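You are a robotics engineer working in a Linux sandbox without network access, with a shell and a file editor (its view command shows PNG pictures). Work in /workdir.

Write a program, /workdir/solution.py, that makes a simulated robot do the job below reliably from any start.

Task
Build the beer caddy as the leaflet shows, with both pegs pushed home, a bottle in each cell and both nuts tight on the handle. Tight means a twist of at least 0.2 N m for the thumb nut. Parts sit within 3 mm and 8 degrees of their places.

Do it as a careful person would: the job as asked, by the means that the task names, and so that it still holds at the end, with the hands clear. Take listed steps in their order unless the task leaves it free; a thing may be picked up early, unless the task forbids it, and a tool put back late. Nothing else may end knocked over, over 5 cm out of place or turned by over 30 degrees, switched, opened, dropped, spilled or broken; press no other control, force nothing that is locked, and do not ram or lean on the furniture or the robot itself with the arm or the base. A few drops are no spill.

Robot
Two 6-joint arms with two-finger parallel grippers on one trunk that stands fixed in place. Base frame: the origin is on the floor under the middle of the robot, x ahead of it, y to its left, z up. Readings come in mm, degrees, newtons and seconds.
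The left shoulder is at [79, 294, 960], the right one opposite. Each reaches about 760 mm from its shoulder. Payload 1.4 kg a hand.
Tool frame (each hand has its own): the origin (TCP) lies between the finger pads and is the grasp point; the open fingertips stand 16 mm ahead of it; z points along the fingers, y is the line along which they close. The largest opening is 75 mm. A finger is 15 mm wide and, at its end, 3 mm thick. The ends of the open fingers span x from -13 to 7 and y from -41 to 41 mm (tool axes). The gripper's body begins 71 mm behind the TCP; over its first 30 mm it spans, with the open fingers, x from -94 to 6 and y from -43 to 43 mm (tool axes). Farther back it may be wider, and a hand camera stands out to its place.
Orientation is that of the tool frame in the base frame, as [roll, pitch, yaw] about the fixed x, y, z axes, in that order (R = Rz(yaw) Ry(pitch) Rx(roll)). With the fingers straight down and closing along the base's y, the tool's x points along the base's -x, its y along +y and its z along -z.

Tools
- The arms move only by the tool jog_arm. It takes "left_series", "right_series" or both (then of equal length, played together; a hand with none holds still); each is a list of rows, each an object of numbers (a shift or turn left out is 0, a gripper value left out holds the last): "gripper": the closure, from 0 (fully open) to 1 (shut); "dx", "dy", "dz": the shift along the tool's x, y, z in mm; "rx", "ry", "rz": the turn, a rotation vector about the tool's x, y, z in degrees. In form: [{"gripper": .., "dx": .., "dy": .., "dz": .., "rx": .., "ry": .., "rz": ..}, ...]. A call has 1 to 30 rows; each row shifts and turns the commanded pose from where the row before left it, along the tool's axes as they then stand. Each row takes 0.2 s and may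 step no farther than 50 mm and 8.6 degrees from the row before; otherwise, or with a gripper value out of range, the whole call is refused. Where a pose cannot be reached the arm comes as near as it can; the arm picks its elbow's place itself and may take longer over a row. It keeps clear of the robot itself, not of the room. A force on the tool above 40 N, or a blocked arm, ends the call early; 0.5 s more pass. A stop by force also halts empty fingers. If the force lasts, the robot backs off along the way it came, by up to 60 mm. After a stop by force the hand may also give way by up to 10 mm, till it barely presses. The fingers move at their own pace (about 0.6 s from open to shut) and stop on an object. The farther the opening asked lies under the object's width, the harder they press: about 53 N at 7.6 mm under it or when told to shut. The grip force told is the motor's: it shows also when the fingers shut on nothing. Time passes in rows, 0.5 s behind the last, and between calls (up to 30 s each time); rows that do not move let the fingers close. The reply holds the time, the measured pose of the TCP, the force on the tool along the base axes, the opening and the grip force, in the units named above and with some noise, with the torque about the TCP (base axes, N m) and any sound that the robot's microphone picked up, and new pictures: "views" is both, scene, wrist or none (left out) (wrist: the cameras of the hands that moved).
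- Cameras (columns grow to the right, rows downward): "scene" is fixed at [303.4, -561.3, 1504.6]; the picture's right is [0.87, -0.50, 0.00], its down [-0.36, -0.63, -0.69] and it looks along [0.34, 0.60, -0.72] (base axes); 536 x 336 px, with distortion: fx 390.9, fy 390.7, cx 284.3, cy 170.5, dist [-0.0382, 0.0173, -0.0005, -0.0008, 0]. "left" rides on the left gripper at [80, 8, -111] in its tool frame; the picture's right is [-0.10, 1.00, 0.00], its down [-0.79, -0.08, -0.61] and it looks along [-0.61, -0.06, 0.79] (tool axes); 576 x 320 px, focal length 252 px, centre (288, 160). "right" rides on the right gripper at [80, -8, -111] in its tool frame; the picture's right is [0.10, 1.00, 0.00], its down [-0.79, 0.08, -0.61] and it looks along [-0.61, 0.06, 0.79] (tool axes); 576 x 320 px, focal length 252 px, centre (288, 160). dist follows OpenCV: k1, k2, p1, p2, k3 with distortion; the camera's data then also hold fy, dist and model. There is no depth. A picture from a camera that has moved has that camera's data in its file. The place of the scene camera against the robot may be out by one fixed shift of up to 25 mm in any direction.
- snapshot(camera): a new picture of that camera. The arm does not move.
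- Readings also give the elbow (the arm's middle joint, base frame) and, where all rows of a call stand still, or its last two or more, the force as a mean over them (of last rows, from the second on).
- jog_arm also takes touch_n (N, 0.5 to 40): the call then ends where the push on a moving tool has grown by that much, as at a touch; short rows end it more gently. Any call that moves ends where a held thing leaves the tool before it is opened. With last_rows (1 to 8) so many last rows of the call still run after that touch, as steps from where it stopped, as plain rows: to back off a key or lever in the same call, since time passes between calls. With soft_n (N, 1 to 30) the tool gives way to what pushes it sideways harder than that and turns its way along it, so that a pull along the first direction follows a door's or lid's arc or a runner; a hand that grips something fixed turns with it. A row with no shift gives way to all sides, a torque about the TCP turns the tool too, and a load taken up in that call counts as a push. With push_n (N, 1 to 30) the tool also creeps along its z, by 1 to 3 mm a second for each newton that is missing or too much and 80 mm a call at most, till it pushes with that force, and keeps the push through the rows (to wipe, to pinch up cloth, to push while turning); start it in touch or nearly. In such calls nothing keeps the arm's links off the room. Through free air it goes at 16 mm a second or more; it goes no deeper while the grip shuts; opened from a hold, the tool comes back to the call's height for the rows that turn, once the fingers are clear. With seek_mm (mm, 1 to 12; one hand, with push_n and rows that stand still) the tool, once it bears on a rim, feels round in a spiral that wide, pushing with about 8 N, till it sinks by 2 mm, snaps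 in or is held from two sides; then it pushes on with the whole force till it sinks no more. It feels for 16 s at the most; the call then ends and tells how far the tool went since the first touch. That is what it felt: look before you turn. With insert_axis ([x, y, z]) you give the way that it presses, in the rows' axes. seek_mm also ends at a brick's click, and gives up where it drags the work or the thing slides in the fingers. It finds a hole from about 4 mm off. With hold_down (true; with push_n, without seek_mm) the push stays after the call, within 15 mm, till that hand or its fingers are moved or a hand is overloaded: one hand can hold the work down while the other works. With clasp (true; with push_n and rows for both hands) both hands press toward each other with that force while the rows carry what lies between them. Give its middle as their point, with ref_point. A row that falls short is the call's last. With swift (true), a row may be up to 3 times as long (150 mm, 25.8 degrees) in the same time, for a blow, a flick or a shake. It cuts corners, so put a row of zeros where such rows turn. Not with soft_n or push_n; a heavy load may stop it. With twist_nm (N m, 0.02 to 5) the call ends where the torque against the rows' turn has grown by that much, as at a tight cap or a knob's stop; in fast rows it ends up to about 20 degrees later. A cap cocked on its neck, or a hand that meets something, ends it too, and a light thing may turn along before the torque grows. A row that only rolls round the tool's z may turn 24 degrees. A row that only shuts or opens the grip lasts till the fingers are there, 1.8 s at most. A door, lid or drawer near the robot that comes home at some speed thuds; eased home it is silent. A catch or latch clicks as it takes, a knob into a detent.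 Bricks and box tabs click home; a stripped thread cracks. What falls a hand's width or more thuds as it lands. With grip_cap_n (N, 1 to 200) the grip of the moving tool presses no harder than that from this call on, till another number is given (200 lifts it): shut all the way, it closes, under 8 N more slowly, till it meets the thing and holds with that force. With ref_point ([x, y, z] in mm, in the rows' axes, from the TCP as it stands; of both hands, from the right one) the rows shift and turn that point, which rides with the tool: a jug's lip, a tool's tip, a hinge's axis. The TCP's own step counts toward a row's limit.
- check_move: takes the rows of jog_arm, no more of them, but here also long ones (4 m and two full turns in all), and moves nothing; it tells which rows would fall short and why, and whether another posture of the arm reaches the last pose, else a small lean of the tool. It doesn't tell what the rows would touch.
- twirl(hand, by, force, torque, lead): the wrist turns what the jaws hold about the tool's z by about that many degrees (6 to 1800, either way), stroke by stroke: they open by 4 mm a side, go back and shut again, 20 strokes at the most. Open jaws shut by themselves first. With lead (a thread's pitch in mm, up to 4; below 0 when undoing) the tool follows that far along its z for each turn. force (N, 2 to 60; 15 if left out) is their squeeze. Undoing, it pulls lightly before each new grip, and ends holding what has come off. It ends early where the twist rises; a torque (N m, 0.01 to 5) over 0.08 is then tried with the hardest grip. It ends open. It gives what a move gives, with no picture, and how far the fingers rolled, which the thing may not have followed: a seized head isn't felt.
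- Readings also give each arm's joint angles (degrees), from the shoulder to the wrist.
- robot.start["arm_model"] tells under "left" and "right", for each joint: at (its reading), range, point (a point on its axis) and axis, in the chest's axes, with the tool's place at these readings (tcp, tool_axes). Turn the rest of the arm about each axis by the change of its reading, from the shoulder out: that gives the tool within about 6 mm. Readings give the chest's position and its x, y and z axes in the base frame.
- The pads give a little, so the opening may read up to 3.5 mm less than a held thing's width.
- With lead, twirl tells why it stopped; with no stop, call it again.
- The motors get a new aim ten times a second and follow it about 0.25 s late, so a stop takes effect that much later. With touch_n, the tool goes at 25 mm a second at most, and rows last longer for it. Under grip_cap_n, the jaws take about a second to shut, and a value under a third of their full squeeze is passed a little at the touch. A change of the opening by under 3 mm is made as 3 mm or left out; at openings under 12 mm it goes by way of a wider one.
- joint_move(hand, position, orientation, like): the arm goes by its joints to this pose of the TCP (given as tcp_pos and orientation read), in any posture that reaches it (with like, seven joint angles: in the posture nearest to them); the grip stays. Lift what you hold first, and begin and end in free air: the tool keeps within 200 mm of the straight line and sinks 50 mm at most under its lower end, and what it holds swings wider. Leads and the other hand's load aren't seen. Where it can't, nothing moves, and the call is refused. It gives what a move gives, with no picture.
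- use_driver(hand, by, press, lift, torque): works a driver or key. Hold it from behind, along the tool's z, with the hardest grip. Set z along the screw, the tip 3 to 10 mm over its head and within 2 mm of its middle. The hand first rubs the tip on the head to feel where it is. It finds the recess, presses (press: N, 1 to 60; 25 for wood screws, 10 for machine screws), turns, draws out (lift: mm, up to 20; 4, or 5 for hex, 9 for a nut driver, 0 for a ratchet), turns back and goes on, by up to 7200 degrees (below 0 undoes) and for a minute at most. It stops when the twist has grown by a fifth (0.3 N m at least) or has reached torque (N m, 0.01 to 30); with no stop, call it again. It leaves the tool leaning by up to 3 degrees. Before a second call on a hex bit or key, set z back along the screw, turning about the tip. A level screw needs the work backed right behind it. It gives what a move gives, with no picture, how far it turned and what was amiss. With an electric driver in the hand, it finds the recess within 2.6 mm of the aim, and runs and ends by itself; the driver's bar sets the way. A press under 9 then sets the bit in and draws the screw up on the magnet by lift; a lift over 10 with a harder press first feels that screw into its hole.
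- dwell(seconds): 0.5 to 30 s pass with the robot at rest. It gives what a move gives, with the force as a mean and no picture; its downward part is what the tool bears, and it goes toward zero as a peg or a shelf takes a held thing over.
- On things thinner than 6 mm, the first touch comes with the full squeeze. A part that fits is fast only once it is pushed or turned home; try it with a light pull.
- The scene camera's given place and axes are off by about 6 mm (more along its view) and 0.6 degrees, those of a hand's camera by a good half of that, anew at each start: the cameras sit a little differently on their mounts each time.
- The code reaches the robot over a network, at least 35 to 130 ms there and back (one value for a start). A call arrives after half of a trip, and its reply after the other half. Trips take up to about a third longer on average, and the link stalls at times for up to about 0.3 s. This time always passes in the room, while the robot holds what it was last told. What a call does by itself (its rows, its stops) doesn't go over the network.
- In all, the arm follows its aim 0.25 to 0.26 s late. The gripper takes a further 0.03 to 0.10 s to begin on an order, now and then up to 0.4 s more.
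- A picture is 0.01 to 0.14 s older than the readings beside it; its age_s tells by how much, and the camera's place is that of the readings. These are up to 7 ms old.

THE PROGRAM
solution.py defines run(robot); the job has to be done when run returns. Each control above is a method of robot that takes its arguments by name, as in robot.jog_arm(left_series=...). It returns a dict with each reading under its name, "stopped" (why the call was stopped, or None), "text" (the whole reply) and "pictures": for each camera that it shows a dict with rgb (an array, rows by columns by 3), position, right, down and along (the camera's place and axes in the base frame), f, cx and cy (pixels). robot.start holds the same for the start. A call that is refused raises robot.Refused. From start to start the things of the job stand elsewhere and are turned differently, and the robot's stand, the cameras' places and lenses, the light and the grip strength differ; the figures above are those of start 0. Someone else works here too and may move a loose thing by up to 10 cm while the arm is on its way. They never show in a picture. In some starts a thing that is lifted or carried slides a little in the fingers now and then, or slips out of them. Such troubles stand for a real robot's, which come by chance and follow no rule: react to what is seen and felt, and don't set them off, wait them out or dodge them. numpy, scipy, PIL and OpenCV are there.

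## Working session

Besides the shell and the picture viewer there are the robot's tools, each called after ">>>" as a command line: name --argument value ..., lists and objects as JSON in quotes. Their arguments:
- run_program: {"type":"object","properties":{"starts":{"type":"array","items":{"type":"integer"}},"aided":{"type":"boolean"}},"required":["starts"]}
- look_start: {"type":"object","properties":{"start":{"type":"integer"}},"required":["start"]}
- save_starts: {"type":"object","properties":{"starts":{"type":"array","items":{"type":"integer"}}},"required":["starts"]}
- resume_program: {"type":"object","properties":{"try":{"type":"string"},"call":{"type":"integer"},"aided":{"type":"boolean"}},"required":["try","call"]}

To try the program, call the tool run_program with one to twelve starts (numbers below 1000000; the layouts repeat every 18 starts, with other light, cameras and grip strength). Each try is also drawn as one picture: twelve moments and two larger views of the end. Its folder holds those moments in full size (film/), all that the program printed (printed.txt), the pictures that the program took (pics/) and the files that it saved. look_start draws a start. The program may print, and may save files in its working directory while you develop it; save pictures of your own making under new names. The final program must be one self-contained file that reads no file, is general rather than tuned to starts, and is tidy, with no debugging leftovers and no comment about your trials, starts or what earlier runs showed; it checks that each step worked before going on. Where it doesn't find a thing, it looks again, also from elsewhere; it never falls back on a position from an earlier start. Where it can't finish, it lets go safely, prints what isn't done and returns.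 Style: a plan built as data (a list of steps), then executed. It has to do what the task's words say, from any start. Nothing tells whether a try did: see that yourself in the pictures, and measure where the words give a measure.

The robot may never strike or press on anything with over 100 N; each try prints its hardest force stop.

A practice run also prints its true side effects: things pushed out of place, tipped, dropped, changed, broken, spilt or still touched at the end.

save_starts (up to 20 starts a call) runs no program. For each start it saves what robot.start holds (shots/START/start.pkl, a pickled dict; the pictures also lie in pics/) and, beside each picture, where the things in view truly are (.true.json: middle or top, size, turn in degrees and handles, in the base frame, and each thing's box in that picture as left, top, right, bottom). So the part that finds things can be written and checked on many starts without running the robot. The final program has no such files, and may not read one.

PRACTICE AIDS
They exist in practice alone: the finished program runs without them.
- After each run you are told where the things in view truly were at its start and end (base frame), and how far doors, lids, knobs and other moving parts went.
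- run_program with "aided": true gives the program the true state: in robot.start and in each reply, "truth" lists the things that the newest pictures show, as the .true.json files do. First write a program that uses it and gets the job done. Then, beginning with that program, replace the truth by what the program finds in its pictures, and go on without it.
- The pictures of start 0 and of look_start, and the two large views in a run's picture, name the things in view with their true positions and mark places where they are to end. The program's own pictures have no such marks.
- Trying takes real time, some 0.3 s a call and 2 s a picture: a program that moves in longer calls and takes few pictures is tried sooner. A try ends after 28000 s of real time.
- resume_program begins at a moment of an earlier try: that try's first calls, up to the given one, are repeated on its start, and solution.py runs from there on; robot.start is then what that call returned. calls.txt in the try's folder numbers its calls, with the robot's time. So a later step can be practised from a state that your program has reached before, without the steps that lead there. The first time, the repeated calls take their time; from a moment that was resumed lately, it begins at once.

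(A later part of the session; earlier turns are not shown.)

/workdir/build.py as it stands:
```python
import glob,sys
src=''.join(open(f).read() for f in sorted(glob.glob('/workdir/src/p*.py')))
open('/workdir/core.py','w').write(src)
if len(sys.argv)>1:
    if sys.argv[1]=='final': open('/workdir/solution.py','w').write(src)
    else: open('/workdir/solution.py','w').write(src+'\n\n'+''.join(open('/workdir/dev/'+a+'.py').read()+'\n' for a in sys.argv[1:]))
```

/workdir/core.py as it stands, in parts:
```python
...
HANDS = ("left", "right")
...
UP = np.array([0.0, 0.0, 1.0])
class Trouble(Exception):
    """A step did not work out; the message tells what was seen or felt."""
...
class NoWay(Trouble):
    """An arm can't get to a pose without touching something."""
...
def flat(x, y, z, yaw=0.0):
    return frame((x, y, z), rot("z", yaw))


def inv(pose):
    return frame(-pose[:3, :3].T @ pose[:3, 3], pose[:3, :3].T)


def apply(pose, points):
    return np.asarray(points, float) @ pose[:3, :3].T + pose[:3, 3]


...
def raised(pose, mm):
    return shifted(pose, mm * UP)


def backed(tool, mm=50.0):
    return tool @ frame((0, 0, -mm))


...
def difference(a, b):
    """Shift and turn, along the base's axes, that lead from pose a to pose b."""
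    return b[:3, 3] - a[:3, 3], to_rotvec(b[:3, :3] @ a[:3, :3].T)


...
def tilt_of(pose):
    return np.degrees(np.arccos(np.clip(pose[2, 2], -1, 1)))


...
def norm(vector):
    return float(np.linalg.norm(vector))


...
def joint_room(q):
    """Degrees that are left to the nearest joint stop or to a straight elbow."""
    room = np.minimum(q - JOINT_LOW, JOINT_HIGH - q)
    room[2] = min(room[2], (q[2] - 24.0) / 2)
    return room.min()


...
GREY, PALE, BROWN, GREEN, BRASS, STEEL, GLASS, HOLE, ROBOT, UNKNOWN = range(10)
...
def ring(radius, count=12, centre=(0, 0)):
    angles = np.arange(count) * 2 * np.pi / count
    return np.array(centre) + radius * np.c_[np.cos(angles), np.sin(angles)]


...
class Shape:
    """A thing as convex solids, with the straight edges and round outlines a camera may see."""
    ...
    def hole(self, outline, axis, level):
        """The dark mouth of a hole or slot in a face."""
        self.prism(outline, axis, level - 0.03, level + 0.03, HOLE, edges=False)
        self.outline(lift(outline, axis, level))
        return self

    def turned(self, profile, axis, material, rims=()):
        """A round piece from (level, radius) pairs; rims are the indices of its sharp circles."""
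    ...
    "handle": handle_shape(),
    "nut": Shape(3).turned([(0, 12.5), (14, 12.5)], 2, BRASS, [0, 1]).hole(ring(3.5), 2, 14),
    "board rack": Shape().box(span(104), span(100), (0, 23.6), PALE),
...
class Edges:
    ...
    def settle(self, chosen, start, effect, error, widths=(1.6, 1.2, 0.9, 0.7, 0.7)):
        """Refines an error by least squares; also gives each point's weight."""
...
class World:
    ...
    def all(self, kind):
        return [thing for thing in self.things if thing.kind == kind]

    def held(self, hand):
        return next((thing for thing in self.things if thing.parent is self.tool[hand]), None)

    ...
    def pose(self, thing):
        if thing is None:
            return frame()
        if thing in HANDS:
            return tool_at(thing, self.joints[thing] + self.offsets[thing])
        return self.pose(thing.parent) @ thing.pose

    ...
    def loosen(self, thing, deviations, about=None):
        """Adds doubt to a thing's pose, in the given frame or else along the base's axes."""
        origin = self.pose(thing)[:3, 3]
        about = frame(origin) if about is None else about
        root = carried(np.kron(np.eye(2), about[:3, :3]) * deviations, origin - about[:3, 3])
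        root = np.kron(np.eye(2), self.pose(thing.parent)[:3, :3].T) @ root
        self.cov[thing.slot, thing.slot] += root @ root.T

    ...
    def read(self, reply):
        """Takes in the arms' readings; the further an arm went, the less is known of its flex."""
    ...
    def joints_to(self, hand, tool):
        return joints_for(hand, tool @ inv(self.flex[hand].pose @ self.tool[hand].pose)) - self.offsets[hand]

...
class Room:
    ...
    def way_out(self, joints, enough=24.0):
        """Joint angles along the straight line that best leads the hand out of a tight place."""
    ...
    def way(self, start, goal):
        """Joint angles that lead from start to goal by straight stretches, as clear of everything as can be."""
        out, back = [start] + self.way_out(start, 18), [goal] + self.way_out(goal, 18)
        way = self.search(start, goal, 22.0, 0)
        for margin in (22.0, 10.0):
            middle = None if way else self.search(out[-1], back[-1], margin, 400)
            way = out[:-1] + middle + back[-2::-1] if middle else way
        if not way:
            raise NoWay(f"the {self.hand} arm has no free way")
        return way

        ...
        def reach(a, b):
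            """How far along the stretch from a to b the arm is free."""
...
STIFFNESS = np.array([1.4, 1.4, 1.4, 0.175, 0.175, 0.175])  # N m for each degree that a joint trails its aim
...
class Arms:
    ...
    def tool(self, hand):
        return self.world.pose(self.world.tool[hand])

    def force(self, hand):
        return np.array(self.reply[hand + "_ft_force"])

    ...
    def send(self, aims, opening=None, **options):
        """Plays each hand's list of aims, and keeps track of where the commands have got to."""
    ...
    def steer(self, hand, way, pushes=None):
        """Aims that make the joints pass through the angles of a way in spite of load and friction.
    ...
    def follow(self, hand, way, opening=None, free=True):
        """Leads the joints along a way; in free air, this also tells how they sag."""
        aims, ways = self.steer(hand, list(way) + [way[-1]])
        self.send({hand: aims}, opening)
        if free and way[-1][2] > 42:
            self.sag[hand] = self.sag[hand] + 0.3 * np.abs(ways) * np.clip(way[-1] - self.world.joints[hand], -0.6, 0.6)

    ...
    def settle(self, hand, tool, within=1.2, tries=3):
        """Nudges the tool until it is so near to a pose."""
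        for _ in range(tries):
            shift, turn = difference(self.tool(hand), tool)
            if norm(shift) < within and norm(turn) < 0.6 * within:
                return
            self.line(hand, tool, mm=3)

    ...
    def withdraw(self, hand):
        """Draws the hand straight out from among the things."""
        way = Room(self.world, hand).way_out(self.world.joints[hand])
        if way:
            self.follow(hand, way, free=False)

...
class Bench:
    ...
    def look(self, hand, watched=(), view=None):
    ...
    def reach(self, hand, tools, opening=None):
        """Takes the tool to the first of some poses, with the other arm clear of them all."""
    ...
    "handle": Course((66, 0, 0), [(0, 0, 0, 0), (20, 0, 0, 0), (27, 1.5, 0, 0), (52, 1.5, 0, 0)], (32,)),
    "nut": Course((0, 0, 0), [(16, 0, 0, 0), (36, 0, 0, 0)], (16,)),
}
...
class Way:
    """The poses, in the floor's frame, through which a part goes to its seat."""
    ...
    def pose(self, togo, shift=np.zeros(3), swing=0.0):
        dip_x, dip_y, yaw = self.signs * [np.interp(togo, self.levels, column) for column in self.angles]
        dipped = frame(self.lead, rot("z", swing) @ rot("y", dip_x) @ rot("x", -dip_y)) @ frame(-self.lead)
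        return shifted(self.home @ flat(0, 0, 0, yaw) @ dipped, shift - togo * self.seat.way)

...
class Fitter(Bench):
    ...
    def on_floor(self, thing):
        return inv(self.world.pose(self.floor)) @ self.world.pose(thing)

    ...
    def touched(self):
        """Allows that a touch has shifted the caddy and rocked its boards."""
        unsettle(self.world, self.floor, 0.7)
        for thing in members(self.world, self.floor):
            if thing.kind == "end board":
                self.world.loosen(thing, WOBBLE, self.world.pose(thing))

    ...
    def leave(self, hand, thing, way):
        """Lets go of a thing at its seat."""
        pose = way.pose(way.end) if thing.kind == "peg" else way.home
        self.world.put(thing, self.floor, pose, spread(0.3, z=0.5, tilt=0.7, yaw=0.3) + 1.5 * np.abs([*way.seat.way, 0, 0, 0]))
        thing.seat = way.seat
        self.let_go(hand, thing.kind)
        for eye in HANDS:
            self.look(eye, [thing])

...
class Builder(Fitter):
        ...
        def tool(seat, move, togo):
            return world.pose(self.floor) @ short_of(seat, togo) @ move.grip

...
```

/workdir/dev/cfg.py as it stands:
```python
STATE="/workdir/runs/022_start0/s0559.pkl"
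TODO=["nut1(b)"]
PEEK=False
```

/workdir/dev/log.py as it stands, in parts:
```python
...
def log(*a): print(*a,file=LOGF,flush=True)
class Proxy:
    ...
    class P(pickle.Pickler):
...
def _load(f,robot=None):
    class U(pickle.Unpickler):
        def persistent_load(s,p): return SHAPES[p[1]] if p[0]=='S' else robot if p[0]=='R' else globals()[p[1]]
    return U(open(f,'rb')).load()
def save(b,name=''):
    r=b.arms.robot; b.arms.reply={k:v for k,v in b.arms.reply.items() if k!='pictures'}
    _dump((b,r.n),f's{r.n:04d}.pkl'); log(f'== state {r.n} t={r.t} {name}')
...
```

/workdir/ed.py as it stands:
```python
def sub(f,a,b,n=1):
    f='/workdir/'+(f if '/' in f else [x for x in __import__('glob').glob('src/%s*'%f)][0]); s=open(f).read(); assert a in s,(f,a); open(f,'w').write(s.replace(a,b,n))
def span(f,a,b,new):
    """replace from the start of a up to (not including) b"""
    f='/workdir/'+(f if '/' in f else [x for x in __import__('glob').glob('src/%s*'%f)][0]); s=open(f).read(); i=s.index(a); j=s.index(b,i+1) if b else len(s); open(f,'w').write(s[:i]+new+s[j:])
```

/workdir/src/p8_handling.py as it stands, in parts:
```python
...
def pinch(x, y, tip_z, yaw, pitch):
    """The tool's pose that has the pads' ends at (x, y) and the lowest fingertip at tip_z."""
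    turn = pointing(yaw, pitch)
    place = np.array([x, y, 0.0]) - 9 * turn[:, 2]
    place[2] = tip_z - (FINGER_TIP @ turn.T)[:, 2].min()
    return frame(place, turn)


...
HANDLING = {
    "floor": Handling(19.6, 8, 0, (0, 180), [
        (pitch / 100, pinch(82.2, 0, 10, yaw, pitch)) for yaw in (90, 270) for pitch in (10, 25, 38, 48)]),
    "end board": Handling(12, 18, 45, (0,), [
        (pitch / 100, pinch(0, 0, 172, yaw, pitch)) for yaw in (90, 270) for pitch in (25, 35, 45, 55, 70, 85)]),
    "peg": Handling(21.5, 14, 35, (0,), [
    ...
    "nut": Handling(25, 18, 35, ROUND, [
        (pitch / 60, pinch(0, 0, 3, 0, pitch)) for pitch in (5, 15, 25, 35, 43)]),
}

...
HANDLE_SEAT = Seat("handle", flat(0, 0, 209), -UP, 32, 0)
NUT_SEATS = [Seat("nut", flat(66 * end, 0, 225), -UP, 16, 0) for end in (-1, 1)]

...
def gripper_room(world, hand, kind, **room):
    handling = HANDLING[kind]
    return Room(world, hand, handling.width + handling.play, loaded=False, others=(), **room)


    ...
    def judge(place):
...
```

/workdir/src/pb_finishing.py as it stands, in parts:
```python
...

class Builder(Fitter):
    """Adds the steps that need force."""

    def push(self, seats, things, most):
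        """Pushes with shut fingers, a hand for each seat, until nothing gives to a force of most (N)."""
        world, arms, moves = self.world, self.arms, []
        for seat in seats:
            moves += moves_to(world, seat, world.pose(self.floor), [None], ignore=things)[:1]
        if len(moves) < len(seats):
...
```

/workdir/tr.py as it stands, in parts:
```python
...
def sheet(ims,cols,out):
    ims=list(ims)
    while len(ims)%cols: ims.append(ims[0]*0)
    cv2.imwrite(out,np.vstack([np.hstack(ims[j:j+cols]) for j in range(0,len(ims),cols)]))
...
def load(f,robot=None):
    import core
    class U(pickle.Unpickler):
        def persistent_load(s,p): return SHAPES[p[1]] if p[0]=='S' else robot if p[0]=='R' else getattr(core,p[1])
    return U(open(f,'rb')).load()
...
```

View /workdir/v/a.png

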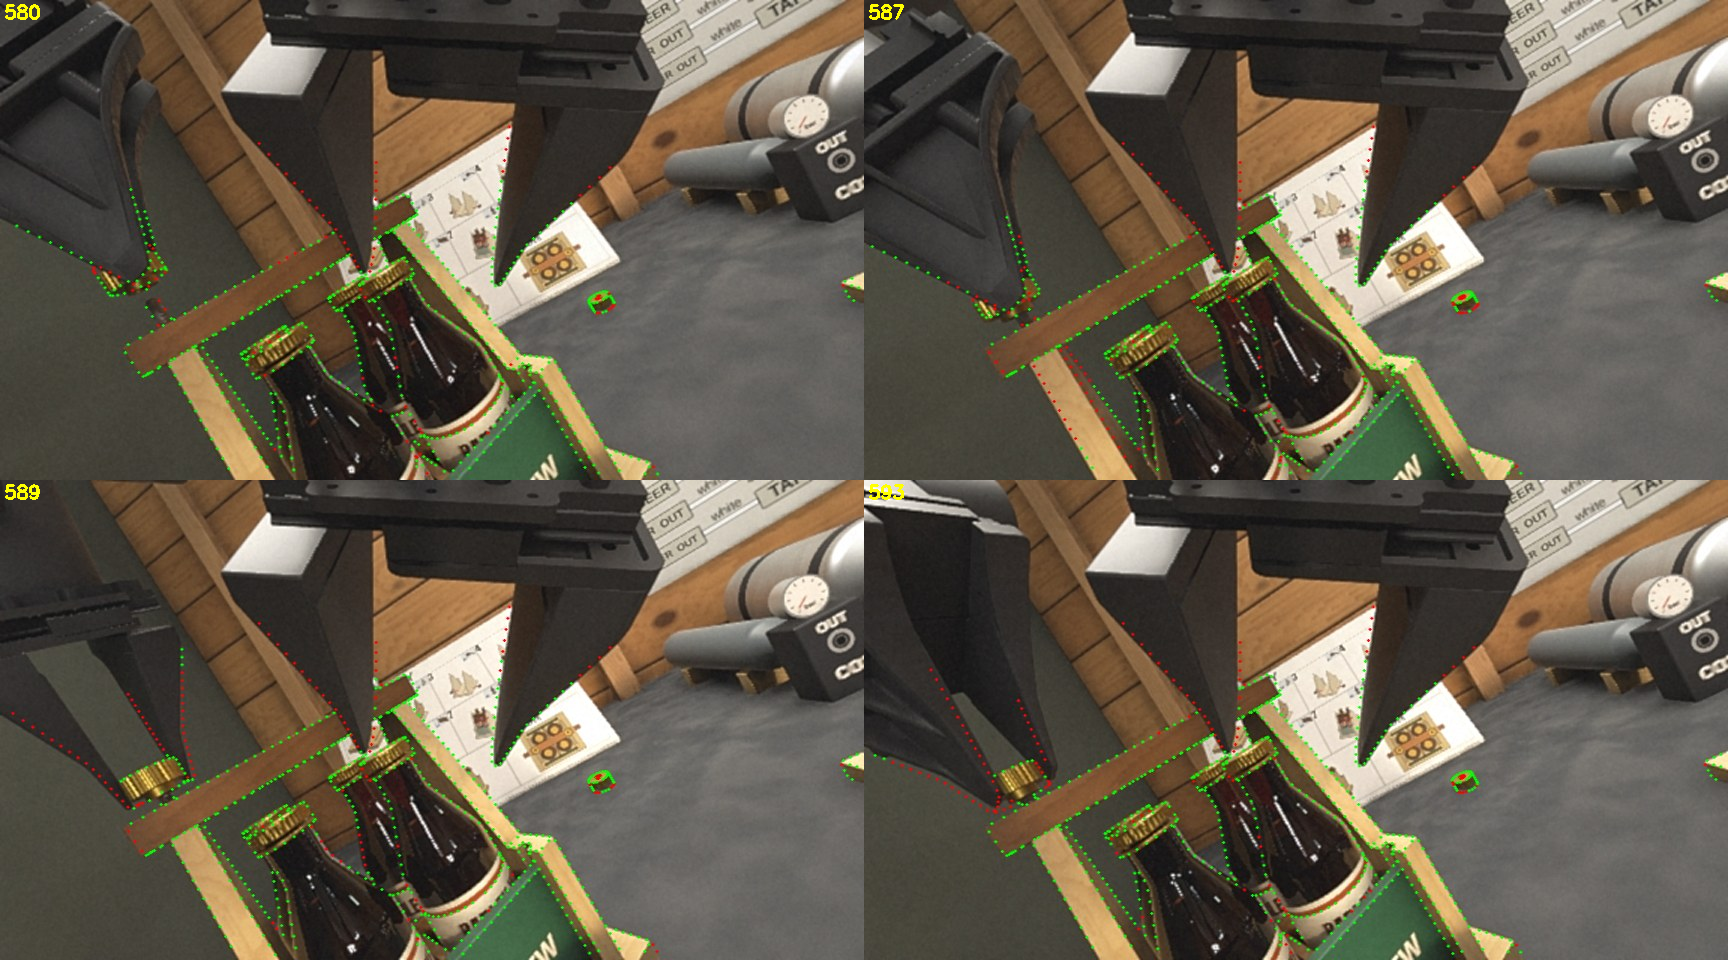

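```bash
cd /workdir && export OMP_NUM_THREADS=1; cat > m8.py <<'E'
from tr import *
ims=[]
for n in (589,593,576,565,569):
    w,hand,rgb,f,watched=load(f'runs/023_start0/w{n:04d}.pkl')
    nut=w.held('left') or min(w.all('nut'),key=lambda t:norm(w.pose(t)[:3,3]-w.pose(w.tool['left'])[:3,3]))
    cam=w.pose(w.camera[hand]); P=apply(inv(cam),apply(w.pose(nut),[0,0,7])); u=P[:2]/P[2]*f+[288,160]
    print(n,P,f/P[2])
    S=10*P[2]/f*1.3
    M=np.array([[-S,0,200+S*u[0]],[0,-S,200+S*u[1]]]); ims.append(cv2.warpAffine(rgb[:,:,::-1],M,(400,400),flags=cv2.INTER_CUBIC))
sheet(ims,3,'v/a.png')
E
python m8.py; sed -n 1,94p src/p2*.py
```

```text
589 [145.19 -27.82 192.92] 1.307269119185834
593 [136.45 -28.88 189.88] 1.3282136281968748
576 [176.52  52.57 186.87] 1.349610326706235
565 [ -2.3 -25.6 169.4] 1.4887770307377175
569 [  0.52 -13.46 152.46] 1.6542148472622744


# ---------------------------------------------------------------- shapes of the things

# Materials, with how warm (log red/blue) and how green (log green/red) each one looks.
GREY, PALE, BROWN, GREEN, BRASS, STEEL, GLASS, HOLE, ROBOT, UNKNOWN = range(10)
HUES = np.array([[0, 0], [0.7, -0.2], [1.0, -0.5], [-0.3, 0.6], [1.4, -0.3],
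                 [0, 0], [0.2, -0.1], [0.7, -0.2], [0, 0], [0, 0]], float)

Solid = namedtuple("Solid", "corners normals offsets material")


def solid(corners, material):
    corners = np.asarray(corners, float)
    planes = ConvexHull(corners).equations
    planes = planes[np.unique(np.round(planes, 3) + 0.0, axis=0, return_index=True)[1]]
    return Solid(corners, planes[:, :3], -planes[:, 3], material)


def lift(outline, axis, level):
    """Points in space for an outline that is drawn across the given axis."""
    return np.insert(np.asarray(outline, float), axis, level, axis=1)


def ring(radius, count=12, centre=(0, 0)):
    angles = np.arange(count) * 2 * np.pi / count
    return np.array(centre) + radius * np.c_[np.cos(angles), np.sin(angles)]


def rectangle(a0, a1, b0, b1):
    return [(a0, b0), (a1, b0), (a1, b1), (a0, b1)]


class Shape:
    """A thing as convex solids, with the straight edges and round outlines a camera may see."""

    def __init__(self, spacing=5.0):
        self.spacing = spacing
        self.solids, self.lines, self.rounds = [], [], []

    def outline(self, points):
        self.lines += list(zip(points, np.roll(points, -1, axis=0)))

    def prism(self, outline, axis, low, high, material, edges=True):
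        bottom, top = lift(outline, axis, low), lift(outline, axis, high)
        self.solids.append(solid(np.vstack([bottom, top]), material))
        if edges:
            self.outline(bottom)
            self.outline(top)
            self.lines += list(zip(bottom, top))
        return self

    def box(self, x, y, z, material, edges=True):
        return self.prism(rectangle(*x, *y), 2, *z, material, edges)

    def hole(self, outline, axis, level):
        """The dark mouth of a hole or slot in a face."""
        self.prism(outline, axis, level - 0.03, level + 0.03, HOLE, edges=False)
        self.outline(lift(outline, axis, level))
        return self

    def turned(self, profile, axis, material, rims=()):
        """A round piece from (level, radius) pairs; rims are the indices of its sharp circles."""
        for (z0, r0), (z1, r1) in zip(profile, profile[1:]):
            ends = [lift(ring(r0), axis, z0), lift(ring(r1), axis, z1)]
            self.solids.append(solid(np.vstack(ends), material))
            self.rounds.append((axis, z0, r0, z1, r1))
        for level, radius in (profile[i] for i in rims):
            self.outline(lift(ring(radius * 1.005, 20), axis, level))
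        return self

    def inside(self, points):
        hit = np.zeros(points.shape[:-1], bool)
        for piece in self.solids:
            hit |= (points @ piece.normals.T <= piece.offsets).all(-1)
        return hit

    def finish(self):
        """Spreads points along the edges, leaving out seams between the solids."""
        self.corners = np.vstack([piece.corners for piece in self.solids])
        points, tangents, labels = [np.zeros((0, 3))], [np.zeros((0, 3))], [np.zeros(0, int)]
        for label, (a, b) in enumerate(self.lines):
            count = max(1, round(norm(b - a) / self.spacing))
            points.append(a + np.outer((np.arange(count) + 0.5) / count, b - a))
            tangents.append(np.tile(unit(b - a), (count, 1)))
            labels.append(np.full(count, label))
        points, tangents, labels = np.vstack(points), np.vstack(tangents), np.concatenate(labels)
        across = unit(np.cross(tangents, [0.31, 0.53, 0.79]))
        around = ring(0.4, 16) @ np.stack([across, np.cross(tangents, across)], axis=1)
        filled = self.inside(points[:, None] + around).sum(1)
        mouths = np.zeros(len(points), bool)
        for piece in self.solids:
            if piece.material == HOLE:
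                mouths |= (points @ piece.normals.T <= piece.offsets + 0.1).all(1)
```

View /workdir/v/a.png

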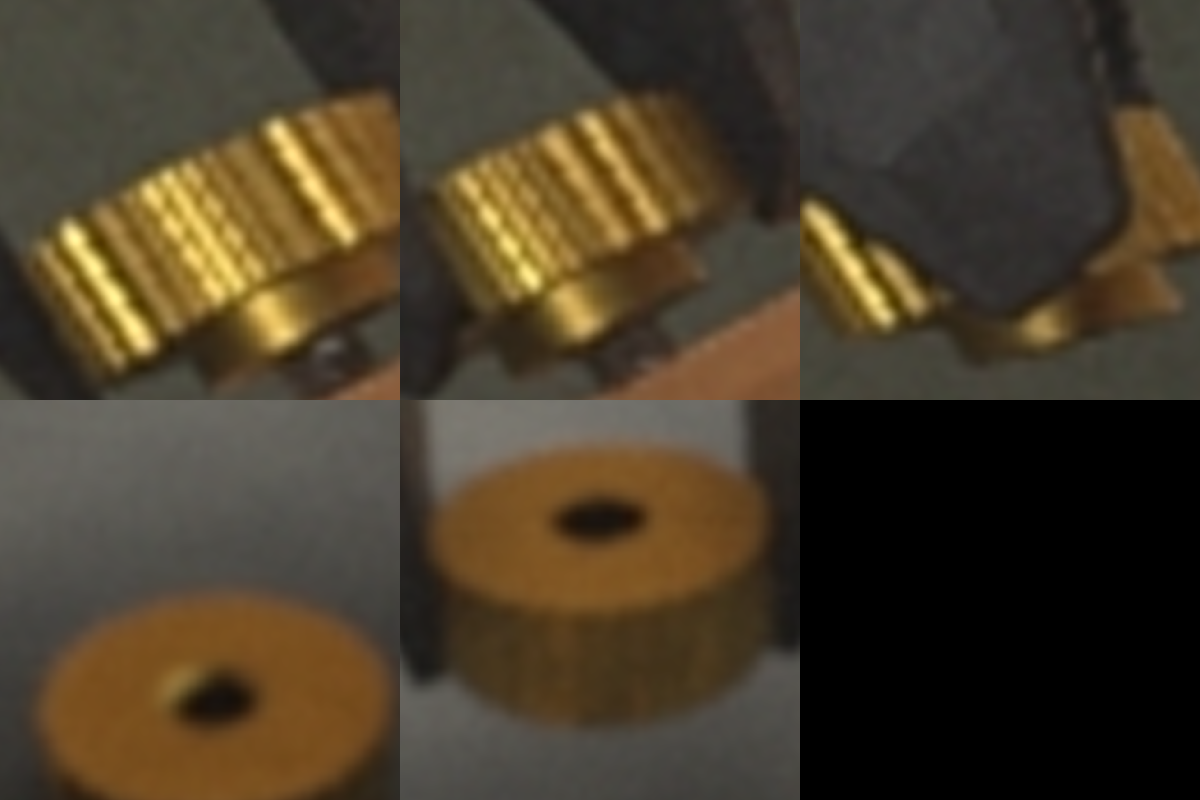

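```bash
cd /workdir && export OMP_NUM_THREADS=1; python - <<'E'
from ed import *
sub('p2','''Shape(3).turned([(0, 12.5), (14, 12.5)], 2, BRASS, [0, 1]).hole(ring(3.5), 2, 14),''','''Shape(3).turned([(0, 7.8), (4, 7.8)], 2, BRASS, [0]).turned(
        [(4, 12.5), (14, 12.5)], 2, BRASS, [0, 1]).hole(ring(3.4), 2, 14),''')
sub('p8','(pitch / 60, pinch(0, 0, 3, 0, pitch)) for pitch in (5, 15, 25, 35, 43)]),\n}','(pitch / 60, pinch(0, 0, 3.5, 0, pitch)) for pitch in (5, 15, 25, 35, 43)]),\n}')
sub('p8','-UP, 16, 0) for end in (-1, 1)]','-UP, 16, 8) for end in (-1, 1)]')
sub('pa','[(16, 0, 0, 0), (36, 0, 0, 0)], (16,))','[(9, 0, 0, 0), (36, 0, 0, 0)], (16,))')
sub('pa','if thing.kind == "peg" else way.home','if thing.kind in ("peg", "nut") else way.home')
s=open('src/p8_handling.py').read()
s+='''

def stroke_round(world, nut):
    """The hand, the grip and the tool's turns, in clockwise order, of the best stroke that turns a nut."""
    place, found = world.pose(nut)[:3, 3], []
    for hand in HANDS:
        room = gripper_room(world, hand, "nut", ignore=[nut] + world.all("handle"))
        for cost, grip in HANDLING["nut"].grips:
            turns, costs = [], []
            for turn in range(180, -181, -10):
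                tool = flat(*place, turn) @ grip
                costs = costs[-13:] + [room.judge([raised(tool, -7), backed(tool, 20)])[0]]
                turns = turns[-13:] + [turn] if costs[-1] < np.inf else []
                if len(turns) > 4:
                    found.append((cost + np.mean(costs[-len(turns):]) + 40 / len(turns), hand, grip, turns))
    return min(found, key=lambda entry: entry[0])[1:] if found else None
'''
open('src/p8_handling.py','w').write(s)
s=open('src/pb_finishing.py').read()
s+='''
    def turn_nut(self, hand, nut, tools):
        """Leads the shut hand through the poses of a stroke; gives the twist (N m) that it met."""
        world, arms, down = self.world, self.arms, (apply(inv(tools[0]), self.world.pose(nut)[:3, 3]), -1.5 * UP)
        twist = 0
        for part in np.array_split(np.array(tools), 3):
            joints = [world.joints_to(hand, tool) for tool in [*part, part[-1]]]
            arms.send({hand: arms.steer(hand, joints, [down] * len(joints))[0]})
            twist = STIFFNESS[5] * difference(part[-1], arms.tool(hand))[1][2]
            log('      twist %.2f'%twist,np.array(arms.reply[hand+'_ft_torque']),arms.force(hand),difference(part[-1], arms.tool(hand))[0],world.opening[hand])
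            if twist > TIGHT:
                break
        return twist

    def tighten(self, seats):
        """Turns a nut down its stud, stroke by stroke, until it is tight on the handle."""
        world, arms = self.world, self.arms
        nut = next(nut for nut in world.all("nut") if nut.seat and np.allclose(nut.seat.pose, seats[0].pose))
        stroke = stroke_round(world, nut)
        if stroke is None:
            raise NoWay("no hand can turn the nut")
        (hand, grip, turns), opening = stroke, HANDLING["nut"].width + HANDLING["nut"].play
        log('stroke',hand,tilt_of(grip),turns)

        def tools(step):
            return [flat(*world.pose(nut)[:3, 3], turn) @ grip for turn in np.arange(turns[0], turns[-1] - 1, -step)]

        self.reach(hand, [backed(tools(10)[0])] + tools(30), opening)
        for count in range(60):
            for mm in (20, 0)[count > 0:]:
                world.loosen(nut, [0.3, 0.3, 0.5, 0, 0, 0])
                self.look(hand, [nut])
                arms.settle(hand, backed(tools(10)[0], mm), 1.5, 2)
            log('   nut',self.on_floor(nut)[:3,3],difference(tools(10)[0], arms.tool(hand))[0])
            arms.grip(hand, 0, grip_cap_n=NUT_GRIP)
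            twist = self.turn_nut(hand, nut, tools(7)[1:])
            arms.grip(hand, opening, grip_cap_n=200)
            self.touched()
            if twist > TIGHT:
                return arms.withdraw(hand)
            arms.follow(hand, [world.joints_to(hand, tool) for tool in tools(8)[::-1]], free=False)
        raise Trouble("the nut does not get tight")
'''
s=s.replace('class Builder','TIGHT = 0.5  # N m\nNUT_GRIP = 25.0  # N\n\n\nclass Builder')
open('src/pb_finishing.py','w').write(s)
E
cat >> dev/e7.py <<'E'
def nut2(b):
    hand,thing,way,lo,hi=b.nut
    b.leave(hand,thing,Way(NUT_SEATS[1],way.home)); save(b,'left')
    b.tighten([NUT_SEATS[1]]); save(b,'tight')
E
printf 'STATE="/workdir/runs/023_start0/s0596.pkl"\nTODO=["nut2(b)"]\nPEEK=False\n' > dev/cfg.py; python build.py log cfg e7 e2
```

```text
(no output)
```

>>> resume_program --try "023_start0" --call 596

```text
start 0: the program ran to its end; ended at 1157 s after 8 calls; force stops 0; side effects: none; picture: runs/024_start0/film.png
truly, at the start (base frame, mm): caddy floor middle [545.0, 105.0, 752.0], turned -95.0 degrees; end board middle [595.0, 372.0, 862.0], turned -90.0 degrees; locking peg middle [488.0, -77.0, 749.0], turned -64.0 degrees; side slat middle [360.0, 320.0, 780.0], turned -90.0 degrees; end board middle [595.0, 308.0, 862.0], turned 90.0 degrees; locking peg middle [337.0, -39.0, 749.0], turned -96.0 degrees; side slat middle [412.0, 320.0, 780.0], turned -90.0 degrees; notched divider middle [415.0, -205.0, 780.0], turned 0.0 degrees; forked divider middle [464.0, 320.0, 776.0], turned -90.0 degrees; handle bar middle [408.0, 45.0, 748.0], turned -93.0 degrees; stubby bottle middle [608.0, -130.0, 824.0], turned -159.0 degrees; stubby bottle middle [684.0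, 173.0, 824.0], turned 79.0 degrees; stubby bottle middle [772.0, -205.0, 824.0], turned -4.0 degrees; stubby bottle middle [610.0, -219.0, 824.0], turned -113.0 degrees; thumb nut middle [649.0, -59.0, 747.0], turned 141.0 degrees; thumb nut middle [367.0, -151.0, 747.0], turned -162.0 degrees
truly, at the end (base frame, mm): caddy floor middle [388.0, 107.0, 752.0], turned 131.0 degrees; end board middle [432.0, 57.0, 863.0], turned 131.0 degrees; locking peg middle [444.0, 43.0, 754.0], turned -132.0 degrees; side slat middle [340.0, 65.0, 800.0], turned -49.0 degrees; end board middle [345.0, 157.0, 862.0], turned -49.0 degrees; handle bar middle [388.0, 107.0, 957.0], turned -49.0 degrees; stubby bottle middle [392.0, 154.0, 848.0], turned -109.0 degrees; stubby bottle middle [432.0, 106.0, 848.0], turned 15.0 degrees; stubby bottle middle [344.0, 109.0, 848.0], turned 47.0 degrees; stubby bottle middle [385.0, 60.0, 848.0], turned -125.0 degrees; thumb nut middle [649.0, -59.0, 747.0], turned 141.0 degrees; thumb nut middle [345.0, 157.0, 977.0], turned -13.0 degrees; white hose middle [385.0, -396.0, 744.0]; red hose middle [490.0, -396.0, 744.0]; hose plug middle [413.0, -527.0, 748.0], turned 3.0 degrees; hose plug middle [462.0, -527.0, 748.0], turned 2.0 degrees
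FAILED joint 4 at its end (1 is at the shoulder)
real 15 cpu 1 sim 1157
```

```bash
cd /workdir && sed -n '1,/== state .* end/p' runs/024_start0/log.txt | grep -v "^    " | cut -c1-330; python - <<'E'
from tr import *
C=pickle.load(open('runs/024_start0/calls.pkl','rb'))
for c in C: print(c['n'],{h:a[-1].round(1) for h,a in c['aims'].items()},{h:c['after'][h].round(1) for h in c['aims']})
b,n=load('runs/024_start0/s0604.pkl'); print(b.world.joints,b.arms.aim,b.world.offsets,b.arms.sag)
E
```

```text
[596 1142s] leave ('left', 'nut')
   look 599 left 0.1s floor:0.34/6 bottle:0.40/10 bottle:0.46/6 nut:0.62/37 | missing
   look 600 right 0.1s nut:0.77/18 | missing
   left at togo 6.0 off [-0.1  0.3  0. ] turn [-0.5  0.2 -0. ] sd [0.18 0.21 0.14 0.39 0.44 0.3 ]
== state 600 t=1144.2 left
stroke left 165.00000000000003 [40, 30, 20, 10, 0, -10, -20, -30, -40, -50, -60, -70, -80, -90]
[600 1144s] rest right
   look 602 right 0.1s bottle:0.59/9 | missing
   NOTE 603 left hand out of reach, approached as far as the arm can row 26 (row 26: joint 4 at its end (1 is at the shoulder); short by 3.0 mm and 4.0 degrees)
[603 1155s] rest right
   NOTE 604 left hand out of reach, approached as far as the arm can row 7 (row 7: joint 4 at its end (1 is at the shoulder); short by 6.0 mm and 6.0 degrees)
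Traceback (most recent call last):
  File "solution.py", line 1882, in reach
  File "solution.py", line 1498, in travel
  File "solution.py", line 2427, in follow
  File "solution.py", line 1470, in follow
  File "solution.py", line 2421, in send
  File "solution.py", line 1447, in send
<run_path>.NoWay: joint 4 at its end (1 is at the shoulder)

During handling of the above exception, another exception occurred:

Traceback (most recent call last):
  File "solution.py", line 2516, in run
  File "<string>", line 1, in <module>
  File "solution.py", line 2507, in nut2
  File "solution.py", line 2323, in tighten
  File "solution.py", line 1885, in reach
  File "solution.py", line 1498, in travel
  File "solution.py", line 2427, in follow
  File "solution.py", line 1470, in follow
  File "solution.py", line 2421, in send
  File "solution.py", line 1447, in send
<run_path>.NoWay: joint 4 at its end (1 is at the shoulder)

== state 604 t=1157.0 end
597 {'left': array([ 20. ,  14. ,  86.4,  83.2,  63.9, -93.7])} {'left': array([ 20.1,  14. ,  87. ,  82.6,  64.8, -93.6])}
598 {'left': array([ 19.2,  14.5,  84.1,  85.6,  64.8, -94.5])} {'left': array([ 19.4,  14.2,  84.9,  84.6,  64.9, -94.2])}
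601 {'right': array([ -6.9, -19.1, 103.1,  81.7,  79.1, -32.4])} {'right': array([ -6.3, -18.5, 103. ,  81.6,  79.8, -31.3])}
{'left': array([ 27.69,  10.73,  79.66,  87.31, 101.17,  49.75]), 'right': array([ -6.32, -18.52, 102.9 ,  81.57,  79.9 , -31.16])} {'left': array([ 28.03,  12.01,  76.8 ,  89.62, 101.25,  48.69]), 'right': array([ -6.89, -19.12, 103.08,  81.72,  79.07, -32.43])} {'left': array([ 0.78, -0.05,  0.05, -4.14, -0.22,  2.02]), 'right': array([-1.  , -0.09,  0.41, -2.37,  0.72,  4.17])} {'left': array([ 0.11, -0.37, -0.11,  0.02, -0.  ,  0.29]), 'right': array([-0.2 , -0.24,  0.79, -0.97, -0.22, -0.55])}
```

```bash
cd /workdir && export OMP_NUM_THREADS=1; python - <<'E'
from ed import *
sub('pb','self.reach(hand, [backed(tools(10)[0])] + tools(30), opening)','self.reach(hand, [backed(tools(10)[0], 25)] + tools(30), opening)')
sub('pb','for mm in (20, 0)[count > 0:]:','for mm in (15, 0)[count > 0:]:')
sub('p8','room.judge([raised(tool, -7), backed(tool, 20)])[0]','room.judge([raised(tool, -7), backed(tool, 25)], 6.0)[0]')
sub('p6','''        out, back = [start] + self.way_out(start, 18)''','''        if joint_room(goal) < -1.5:
            raise NoWay(f"the {self.hand} arm does not reach so far")
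        out, back = [start] + self.way_out(start, 18)''')
E
python build.py log cfg e7 e2
```

```text
(no output)
```

>>> resume_program --try "023_start0" --call 596

```text
start 0: the program ran to its end; ended at 1439 s after 157 calls; force stops 0; side effects: cd nut1 is still touched; picture: runs/025_start0/film.png
truly, at the start (base frame, mm): caddy floor middle [545.0, 105.0, 752.0], turned -95.0 degrees; end board middle [595.0, 372.0, 862.0], turned -90.0 degrees; locking peg middle [488.0, -77.0, 749.0], turned -64.0 degrees; side slat middle [360.0, 320.0, 780.0], turned -90.0 degrees; end board middle [595.0, 308.0, 862.0], turned 90.0 degrees; locking peg middle [337.0, -39.0, 749.0], turned -96.0 degrees; side slat middle [412.0, 320.0, 780.0], turned -90.0 degrees; notched divider middle [415.0, -205.0, 780.0], turned 0.0 degrees; forked divider middle [464.0, 320.0, 776.0], turned -90.0 degrees; handle bar middle [408.0, 45.0, 748.0], turned -93.0 degrees; stubby bottle middle [608.0, -130.0, 824.0], turned -159.0 degrees; stubby bottle middle [684.0, 173.0, 824.0], turned 79.0 degrees; stubby bottle middle [772.0, -205.0, 824.0], turned -4.0 degrees; stubby bottle middle [610.0, -219.0, 824.0], turned -113.0 degrees; thumb nut middle [649.0, -59.0, 747.0], turned 141.0 degrees; thumb nut middle [367.0, -151.0, 747.0], turned -162.0 degrees
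truly, at the end (base frame, mm): caddy floor middle [388.0, 107.0, 752.0], turned 131.0 degrees; end board middle [431.0, 60.0, 863.0], turned 131.0 degrees; locking peg middle [444.0, 43.0, 754.0], turned -137.0 degrees; side slat middle [339.0, 66.0, 801.0], turned -49.0 degrees; end board middle [344.0, 160.0, 863.0], turned -49.0 degrees; forked divider middle [388.0, 108.0, 796.0], turned 133.0 degrees; handle bar middle [386.0, 113.0, 959.0], turned -49.0 degrees; stubby bottle middle [392.0, 154.0, 848.0], turned -109.0 degrees; stubby bottle middle [432.0, 106.0, 848.0], turned 15.0 degrees; stubby bottle middle [344.0, 109.0, 848.0], turned 47.0 degrees; stubby bottle middle [383.0, 62.0, 849.0], turned -125.0 degrees; thumb nut middle [649.0, -59.0, 747.0], turned 141.0 degrees; thumb nut middle [343.0, 163.0, 973.0], turned 125.0 degrees; white hose middle [385.0, -396.0, 744.0]; red hose middle [490.0, -396.0, 744.0]; hose plug middle [462.0, -527.0, 748.0], turned 2.0 degrees
FAILED an arm was stopped: stopped in row 7 (left hand): the held thing left the tool; the commanded pose is now the measured one
real 389 cpu 5 sim 1439
```

```bash
cd /workdir && sed -n '1,/== state .* end/p' runs/025_start0/log.txt | grep -E "twist|   nut|stroke|NOTE|TEXT|STOP" | sed 's/ \+/ /g' | cut -c1-110 | awk 'NR<14 || NR>38'
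```

```text
stroke left 155.0 [40, 30, 20, 10, 0, -10, -20, -30, -40, -50, -60, -70, -80, -90]
 nut [ 66.43 0.13 231.25] [-1.32 -0.15 -2.26]
 twist 0.07 [-0.03 0.03 0.04] [ 0.6 -1.4 1.4] [-0.26 0.82 -2.55] 24.8
 twist 0.06 [-0.03 0.02 0.01] [-1.5 0.3 0.8] [-0.82 1.91 -2.89] 24.8
 twist 0.08 [ 0.01 -0.09 0.04] [-1.3 -0.5 0.2] [ 0.66 1.43 -3.06] 24.6
 nut [ 66.46 0.19 231.11] [-0.45 0.68 -0.11]
 twist 0.06 [-0.1 0.03 0.06] [ 0.6 0.6 -0.1] [ 0.43 0.16 -0.5 ] 24.3
 twist 0.11 [-0.01 -0.02 0.03] [-1.3 0.1 0.6] [ 0.74 0.1 -0.55] 24.3
 twist 0.05 [-0.01 -0.04 -0.01] [-0.7 -0.8 0.1] [ 0.6 -0.34 -0.87] 24.3
 nut [ 66.45 0.42 231.15] [ 1.3 -1.22 2.22]
 twist 0.08 [0. 0. 0.01] [0.5 0.6 3. ] [1.1 0.09 1.49] 24.6
 twist 0.08 [-0.01 -0.02 0.01] [-0.3 0.5 1.2] [0.62 0.49 1.05] 24.4
 twist 0.09 [-0.06 0.01 0. ] [-0.7 -0.3 1. ] [0.86 0.54 0.9 ] 24.4
 twist 0.12 [ 0.02 -0.06 0.02] [ 2. -1.4 1.2] [2.22 0.28 0.12] 24.9
 twist 0.12 [ 0.03 -0.09 0.03] [-1.8 -0.5 -0.5] [ 1.86 0.14 -0.4 ] 24.8
 twist 0.08 [-0.02 -0.08 0.04] [-1.3 -0.8 0.7] [ 1.95 -0.55 -0.27] 24.8
 nut [ 66.4 0.97 228.67] [0.41 0.76 0.15]
 twist 0.15 [-0.09 0.02 0.07] [ 0.9 -1. 1.3] [ 1.67 0.14 -0.64] 24.9
 twist 0.09 [-0.04 0.04 0.06] [-1.1 0.3 0.7] [ 1.17 0.54 -1.01] 24.9
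 twist 0.07 [ 0.01 -0.04 0.03] [-1. -0.6 -0.3] [ 0.96 0.43 -1.1 ] 24.9
 nut [ 66.22 0.82 228.2 ] [ 0.44 -0.21 -0.1 ]
 twist 0.13 [-0.08 -0.01 0.09] [ 0.2 -0.4 1.6] [ 1.04 0.51 -0.9 ] 24.5
 twist 0.14 [-0.08 0.07 0.06] [-1. 0.1 -0.5] [ 0.96 0.3 -0.73] 24.5
 twist 0.08 [ 0. -0.01 0.03] [-1.7 0.5 0.1] [ 1.14 1.14 -1.26] 24.5
 nut [ 66.18 0.71 227.86] [ 0.53 0.28 -0.96]
 twist 0.16 [0. 0.07 0.05] [ 1.5 -1.2 2. ] [ 1.4 0.27 -1.9 ] 24.5
 twist 0.11 [ 0. -0.08 0.01] [-2.5 0.8 0.8] [ 1.34 0.6 -2.1 ] 24.5
 twist 0.04 [-0.01 -0.09 0.03] [-1.3 -0.3 -0.4] [ 1.71 -0.06 -2.13] 24.5
 nut [ 66.12 0.66 227.42] [0.88 1.15 0.01]
 twist 0.16 [-0.09 0.02 0.03] [ 1.4 -0.4 1.4] [ 2.61 -0.25 -0.61] 24.6
 twist 0.10 [ 0. -0.07 0.08] [-0.2 -0.1 0.5] [ 2.4 -0.59 -1.07] 24.5
 twist 0.04 [ 0.04 -0.01 -0.02] [-1.4 -1.9 0.6] [ 1.23 -0.52 -1.13] 24.5
 nut [ 66.5 0.55 227.14] [ 0.37 0.51 -0.57]
 twist 0.11 [-0.06 0.02 0.06] [ 1.1 -0.7 1.6] [ 2.23 -0.49 -0.38] 24.9
 twist 0.13 [-0.01 -0.04 0.02] [-1.1 0.1 -0.8] [ 0.88 0.42 -0.68] 24.8
 twist 0.07 [ 0.06 -0.03 0.06] [-1.8 0.1 -0.4] [ 1.2 -0.99 -0.86] 24.8
 nut [ 66.6 0.44 226.57] [ 0.4 0.84 -1.33]
 twist 0.14 [-0.08 0.01 0.03] [ 0.4 -1.2 0.9] [ 2.05 -0.36 -0.09] 24.9
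 twist 0.11 [-0.06 -0.01 0.06] [-1.3 0.1 -0.1] [ 1.19 0.19 -0.08] 24.9
 twist 0.21 [ 0.01 -0.06 0.08] [-1.1 0. -0.2] [ 1.3 -0.24 -0.25] 24.9
 nut [ 66.39 0.46 226.25] [ 0.86 0.1 -0.53]
 twist 0.38 [-0.02 -0.03 0.26] [0.9 0.4 1.1] [ 1.57 0.59 -0.95] 24.5
 twist 0.27 [ 0. -0.05 0.17] [-2.3 -0.1 0.3] [ 0.34 0.86 -1.01] 24.8
 twist 0.24 [ 0.08 -0.05 0.11] [-1.3 -1.6 0.1] [ 0.96 0.26 -1.05] 24.3
 nut [ 66.63 0.43 226.29] [ 0.91 1.08 -0.21]
 twist 0.38 [ 0.01 -0.02 0.18] [ 1.1 -1.7 0.2] [ 1.71 0.5 -0.93] 24.5
 twist 0.27 [-0.02 -0.03 0.14] [-1.4 0.4 -0.6] [ 0.05 0.96 -0.8 ] 24.8
 twist 0.16 [-0.01 -0.03 0.09] [-0.5 -1.3 -0.4] [ 0.94 -3.79 -1.11] 24.2
 nut [ 66.39 0.2 226.3 ] [ 0.51 -1.02 -0.69]
 twist 0.46 [-0.01 0. 0.19] [ 2. -1.1 2.7] [ 3.01 0.34 -1.24] 24.4
 twist 0.31 [-0.08 0.01 0.21] [ 0.6 -0.5 -0.1] [ 4.41 -2.33 -1.27] 24.8
 STOP 753 stopped in row 7 (left hand): the held thing left the tool; the commanded pose is now the measured o
 twist = self.turn_nut(hand, nut, tools(7)[1:])
```

```bash
cd /workdir && grep -E "look|   nut" runs/025_start0/log.txt | tail -12 | cut -c1-120; sed -n '715,732p' runs/025_start0/calls.txt | cut -c1-150
```

```text
   look 710 left 0.1s bottle:0.57/12 bottle:0.38/24 nut:0.60/37 | missing
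   nut [ 66.12   0.66 227.42] [0.88 1.15 0.01]
   look 717 left 0.1s bottle:0.58/12 bottle:0.38/25 nut:0.59/36 | missing
   nut [ 66.5    0.55 227.14] [ 0.37  0.51 -0.57]
   look 724 left 0.1s bottle:0.34/25 nut:0.60/37 | missing
   nut [ 66.6    0.44 226.57] [ 0.4   0.84 -1.33]
   look 733 left 0.1s bottle:0.59/13 bottle:0.35/24 nut:0.74/31 | missing
   nut [ 66.39   0.46 226.25] [ 0.86  0.1  -0.53]
   look 741 left 0.1s bottle:0.37/25 nut:0.73/31 | missing
   nut [ 66.63   0.43 226.29] [ 0.91  1.08 -0.21]
   look 749 left 0.1s bottle:0.56/16 bottle:0.33/24 nut:0.70/30 | missing
   nut [ 66.39   0.2  226.3 ] [ 0.51 -1.02 -0.69]
715 1366.5 s jog_arm
716 1370.9 s jog_arm
717 1371.0 s snapshot
718 1373.2 s jog_arm
719 1375.2 s jog_arm
720 1377.3 s jog_arm
721 1379.3 s jog_arm
722 1380.5 s jog_arm
723 1384.7 s jog_arm
724 1384.8 s snapshot
725 1386.0 s jog_arm
726 1387.0 s jog_arm
727 1389.1 s jog_arm
728 1391.1 s jog_arm
729 1393.1 s jog_arm
730 1395.2 s jog_arm
731 1396.4 s jog_arm
732 1400.8 s jog_arm
```

```bash
cd /workdir && export OMP_NUM_THREADS=1; cat >> dev/e7.py <<'E'
def at_look(b,run,n):
    w=_load(f'/workdir/runs/{run}/w{n:04d}.pkl')[0]; b.world=b.arms.world=w; b.arms.robot.n=n
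    for c in pickle.load(open(f'/workdir/runs/{run}/calls.pkl','rb')):
        if c['n']<=n:
            for h,a in c['aims'].items(): b.arms.aim[h]=a[-1]
def nut3(b):
    at_look(b,'025_start0',724); w=b.world; A=b.arms; hand='left'
    nut=[t for t in w.all('nut') if t.seat][0]; grip=pinch(0,0,3.5,0,25)
    tools=lambda step:[flat(*w.pose(nut)[:3,3],t)@grip for t in np.arange(40,-91,-step)]
    for k in range(3):
        b.look(hand,[nut]); A.settle(hand,tools(10)[0],1.5,2); log('   nut',b.on_floor(nut)[:3,3])
        A.grip(hand,0,grip_cap_n=200); log('grip',A.reply['left_finger_force'])
        T=tools(7.5)[1:]; down=(apply(inv(T[0]),w.pose(nut)[:3,3]),-1.5*UP); hot=0
        for i in range(0,len(T)-1,2):
            J=[w.joints_to(hand,t) for t in T[i:i+2]+[T[i+1]]*2]
            A.send({hand:A.steer(hand,J,[down]*4)[0]}); d=difference(T[i+1],A.tool(hand))
            log('      twist %.2f'%(d[1][2]*.175),np.array(A.reply[hand+'_ft_torque']),A.force(hand),d[0],w.opening[hand])
            hot+=d[1][2]*.175>0.3
            if hot>3: break
        A.grip(hand,43); b.look(hand,[nut])
        if hot>3: break
        A.follow(hand,[w.joints_to(hand,t) for t in tools(8)[::-1]],free=False)
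    A.withdraw(hand)
E
printf 'STATE="/workdir/runs/025_start0/s0600.pkl"\nTODO=["nut3(b)"]\nPEEK=False\n' > dev/cfg.py; python build.py log cfg e7 e2
```

```text
(no output)
```

>>> resume_program --try "025_start0" --call 724

```text
start 0: the program ran to its end; ended at 1418 s after 26 calls; force stops 0; side effects: none; picture: runs/026_start0/film.png
truly, at the start (base frame, mm): caddy floor middle [545.0, 105.0, 752.0], turned -95.0 degrees; end board middle [595.0, 372.0, 862.0], turned -90.0 degrees; locking peg middle [488.0, -77.0, 749.0], turned -64.0 degrees; side slat middle [360.0, 320.0, 780.0], turned -90.0 degrees; end board middle [595.0, 308.0, 862.0], turned 90.0 degrees; locking peg middle [337.0, -39.0, 749.0], turned -96.0 degrees; side slat middle [412.0, 320.0, 780.0], turned -90.0 degrees; notched divider middle [415.0, -205.0, 780.0], turned 0.0 degrees; forked divider middle [464.0, 320.0, 776.0], turned -90.0 degrees; handle bar middle [408.0, 45.0, 748.0], turned -93.0 degrees; stubby bottle middle [608.0, -130.0, 824.0], turned -159.0 degrees; stubby bottle middle [684.0, 173.0, 824.0], turned 79.0 degrees; stubby bottle middle [772.0, -205.0, 824.0], turned -4.0 degrees; stubby bottle middle [610.0, -219.0, 824.0], turned -113.0 degrees; thumb nut middle [649.0, -59.0, 747.0], turned 141.0 degrees; thumb nut middle [367.0, -151.0, 747.0], turned -162.0 degrees
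truly, at the end (base frame, mm): caddy floor middle [388.0, 107.0, 752.0], turned 131.0 degrees; end board middle [431.0, 57.0, 862.0], turned 131.0 degrees; locking peg middle [444.0, 43.0, 754.0], turned -132.0 degrees; side slat middle [340.0, 65.0, 800.0], turned -49.0 degrees; end board middle [345.0, 157.0, 862.0], turned -49.0 degrees; side slat middle [437.0, 149.0, 800.0], turned -49.0 degrees; forked divider middle [389.0, 107.0, 796.0], turned 133.0 degrees; handle bar middle [389.0, 107.0, 957.0], turned -49.0 degrees; stubby bottle middle [392.0, 154.0, 848.0], turned -109.0 degrees; stubby bottle middle [432.0, 106.0, 848.0], turned 15.0 degrees; stubby bottle middle [344.0, 109.0, 848.0], turned 47.0 degrees; stubby bottle middle [385.0, 60.0, 848.0], turned -125.0 degrees; thumb nut middle [649.0, -59.0, 747.0], turned 141.0 degrees; thumb nut middle [345.0, 157.0, 972.0], turned 111.0 degrees; white hose middle [385.0, -396.0, 744.0]; red hose middle [490.0, -396.0, 744.0]
real 45 cpu 1 sim 1418
```

```bash
cd /workdir && sed -n '1,/== state .* end/p' runs/026_start0/log.txt | grep -E "twist|   nut|grip|NOTE|TEXT|STOP" | sed 's/ \+/ /g' | cut -c1-110
```

```text
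 nut [ 66.62 0.48 226.56]
grip 53.1
 twist 0.17 [-0.06 0.08 0.04] [ 1.4 -0.8 1.5] [ 0.98 0.45 -1.17] 24.6
 twist 0.15 [-0.07 0.07 0.01] [ 1.1 -0.6 1.8] [ 1.62 -0.23 -1.08] 24.6
 twist 0.11 [-0.07 0.01 0.06] [ 1.1 -0.7 1.6] [ 2.3 -0.27 -1.6 ] 24.6
 twist 0.12 [-0.09 0.06 0.03] [-0.5 -1.1 1.2] [ 2.25 -0.62 -1.44] 24.6
 twist 0.09 [ 0.01 -0.07 0.03] [-1.5 0. -0.1] [ 2.18 -0.41 -1.31] 24.6
 twist 0.10 [ 0.04 -0.05 0.02] [-0.4 -0.4 0.8] [ 2.33 -0.95 -1.56] 24.6
 twist 0.16 [-0.03 -0.1 0.06] [-0.7 -0.8 0.2] [ 1.68 -0.81 -1.67] 24.6
 twist 0.17 [-0.08 -0.11 0.06] [-1.9 -0.1 0.6] [ 1.52 -0.79 -1.75] 24.6
 nut [ 66.45 -0.37 225.81]
grip 53.0
 twist 0.34 [-0.08 -0.08 0.14] [-0.5 -1.4 1.3] [ 1.31 0.21 -1.39] 24.8
 twist 0.54 [-0.01 0.05 0.41] [ 1.2 -1.1 2.4] [ 0.49 0.45 -1.89] 24.8
 twist 0.45 [-0.06 -0.03 0.24] [ 1.1 -1.5 1.2] [ 3.11 -0.22 -1.79] 24.4
 twist 0.67 [0.02 0. 0.53] [ 1.5 -2.6 0.9] [ 3.83 -0.13 -1.97] 24.3
```

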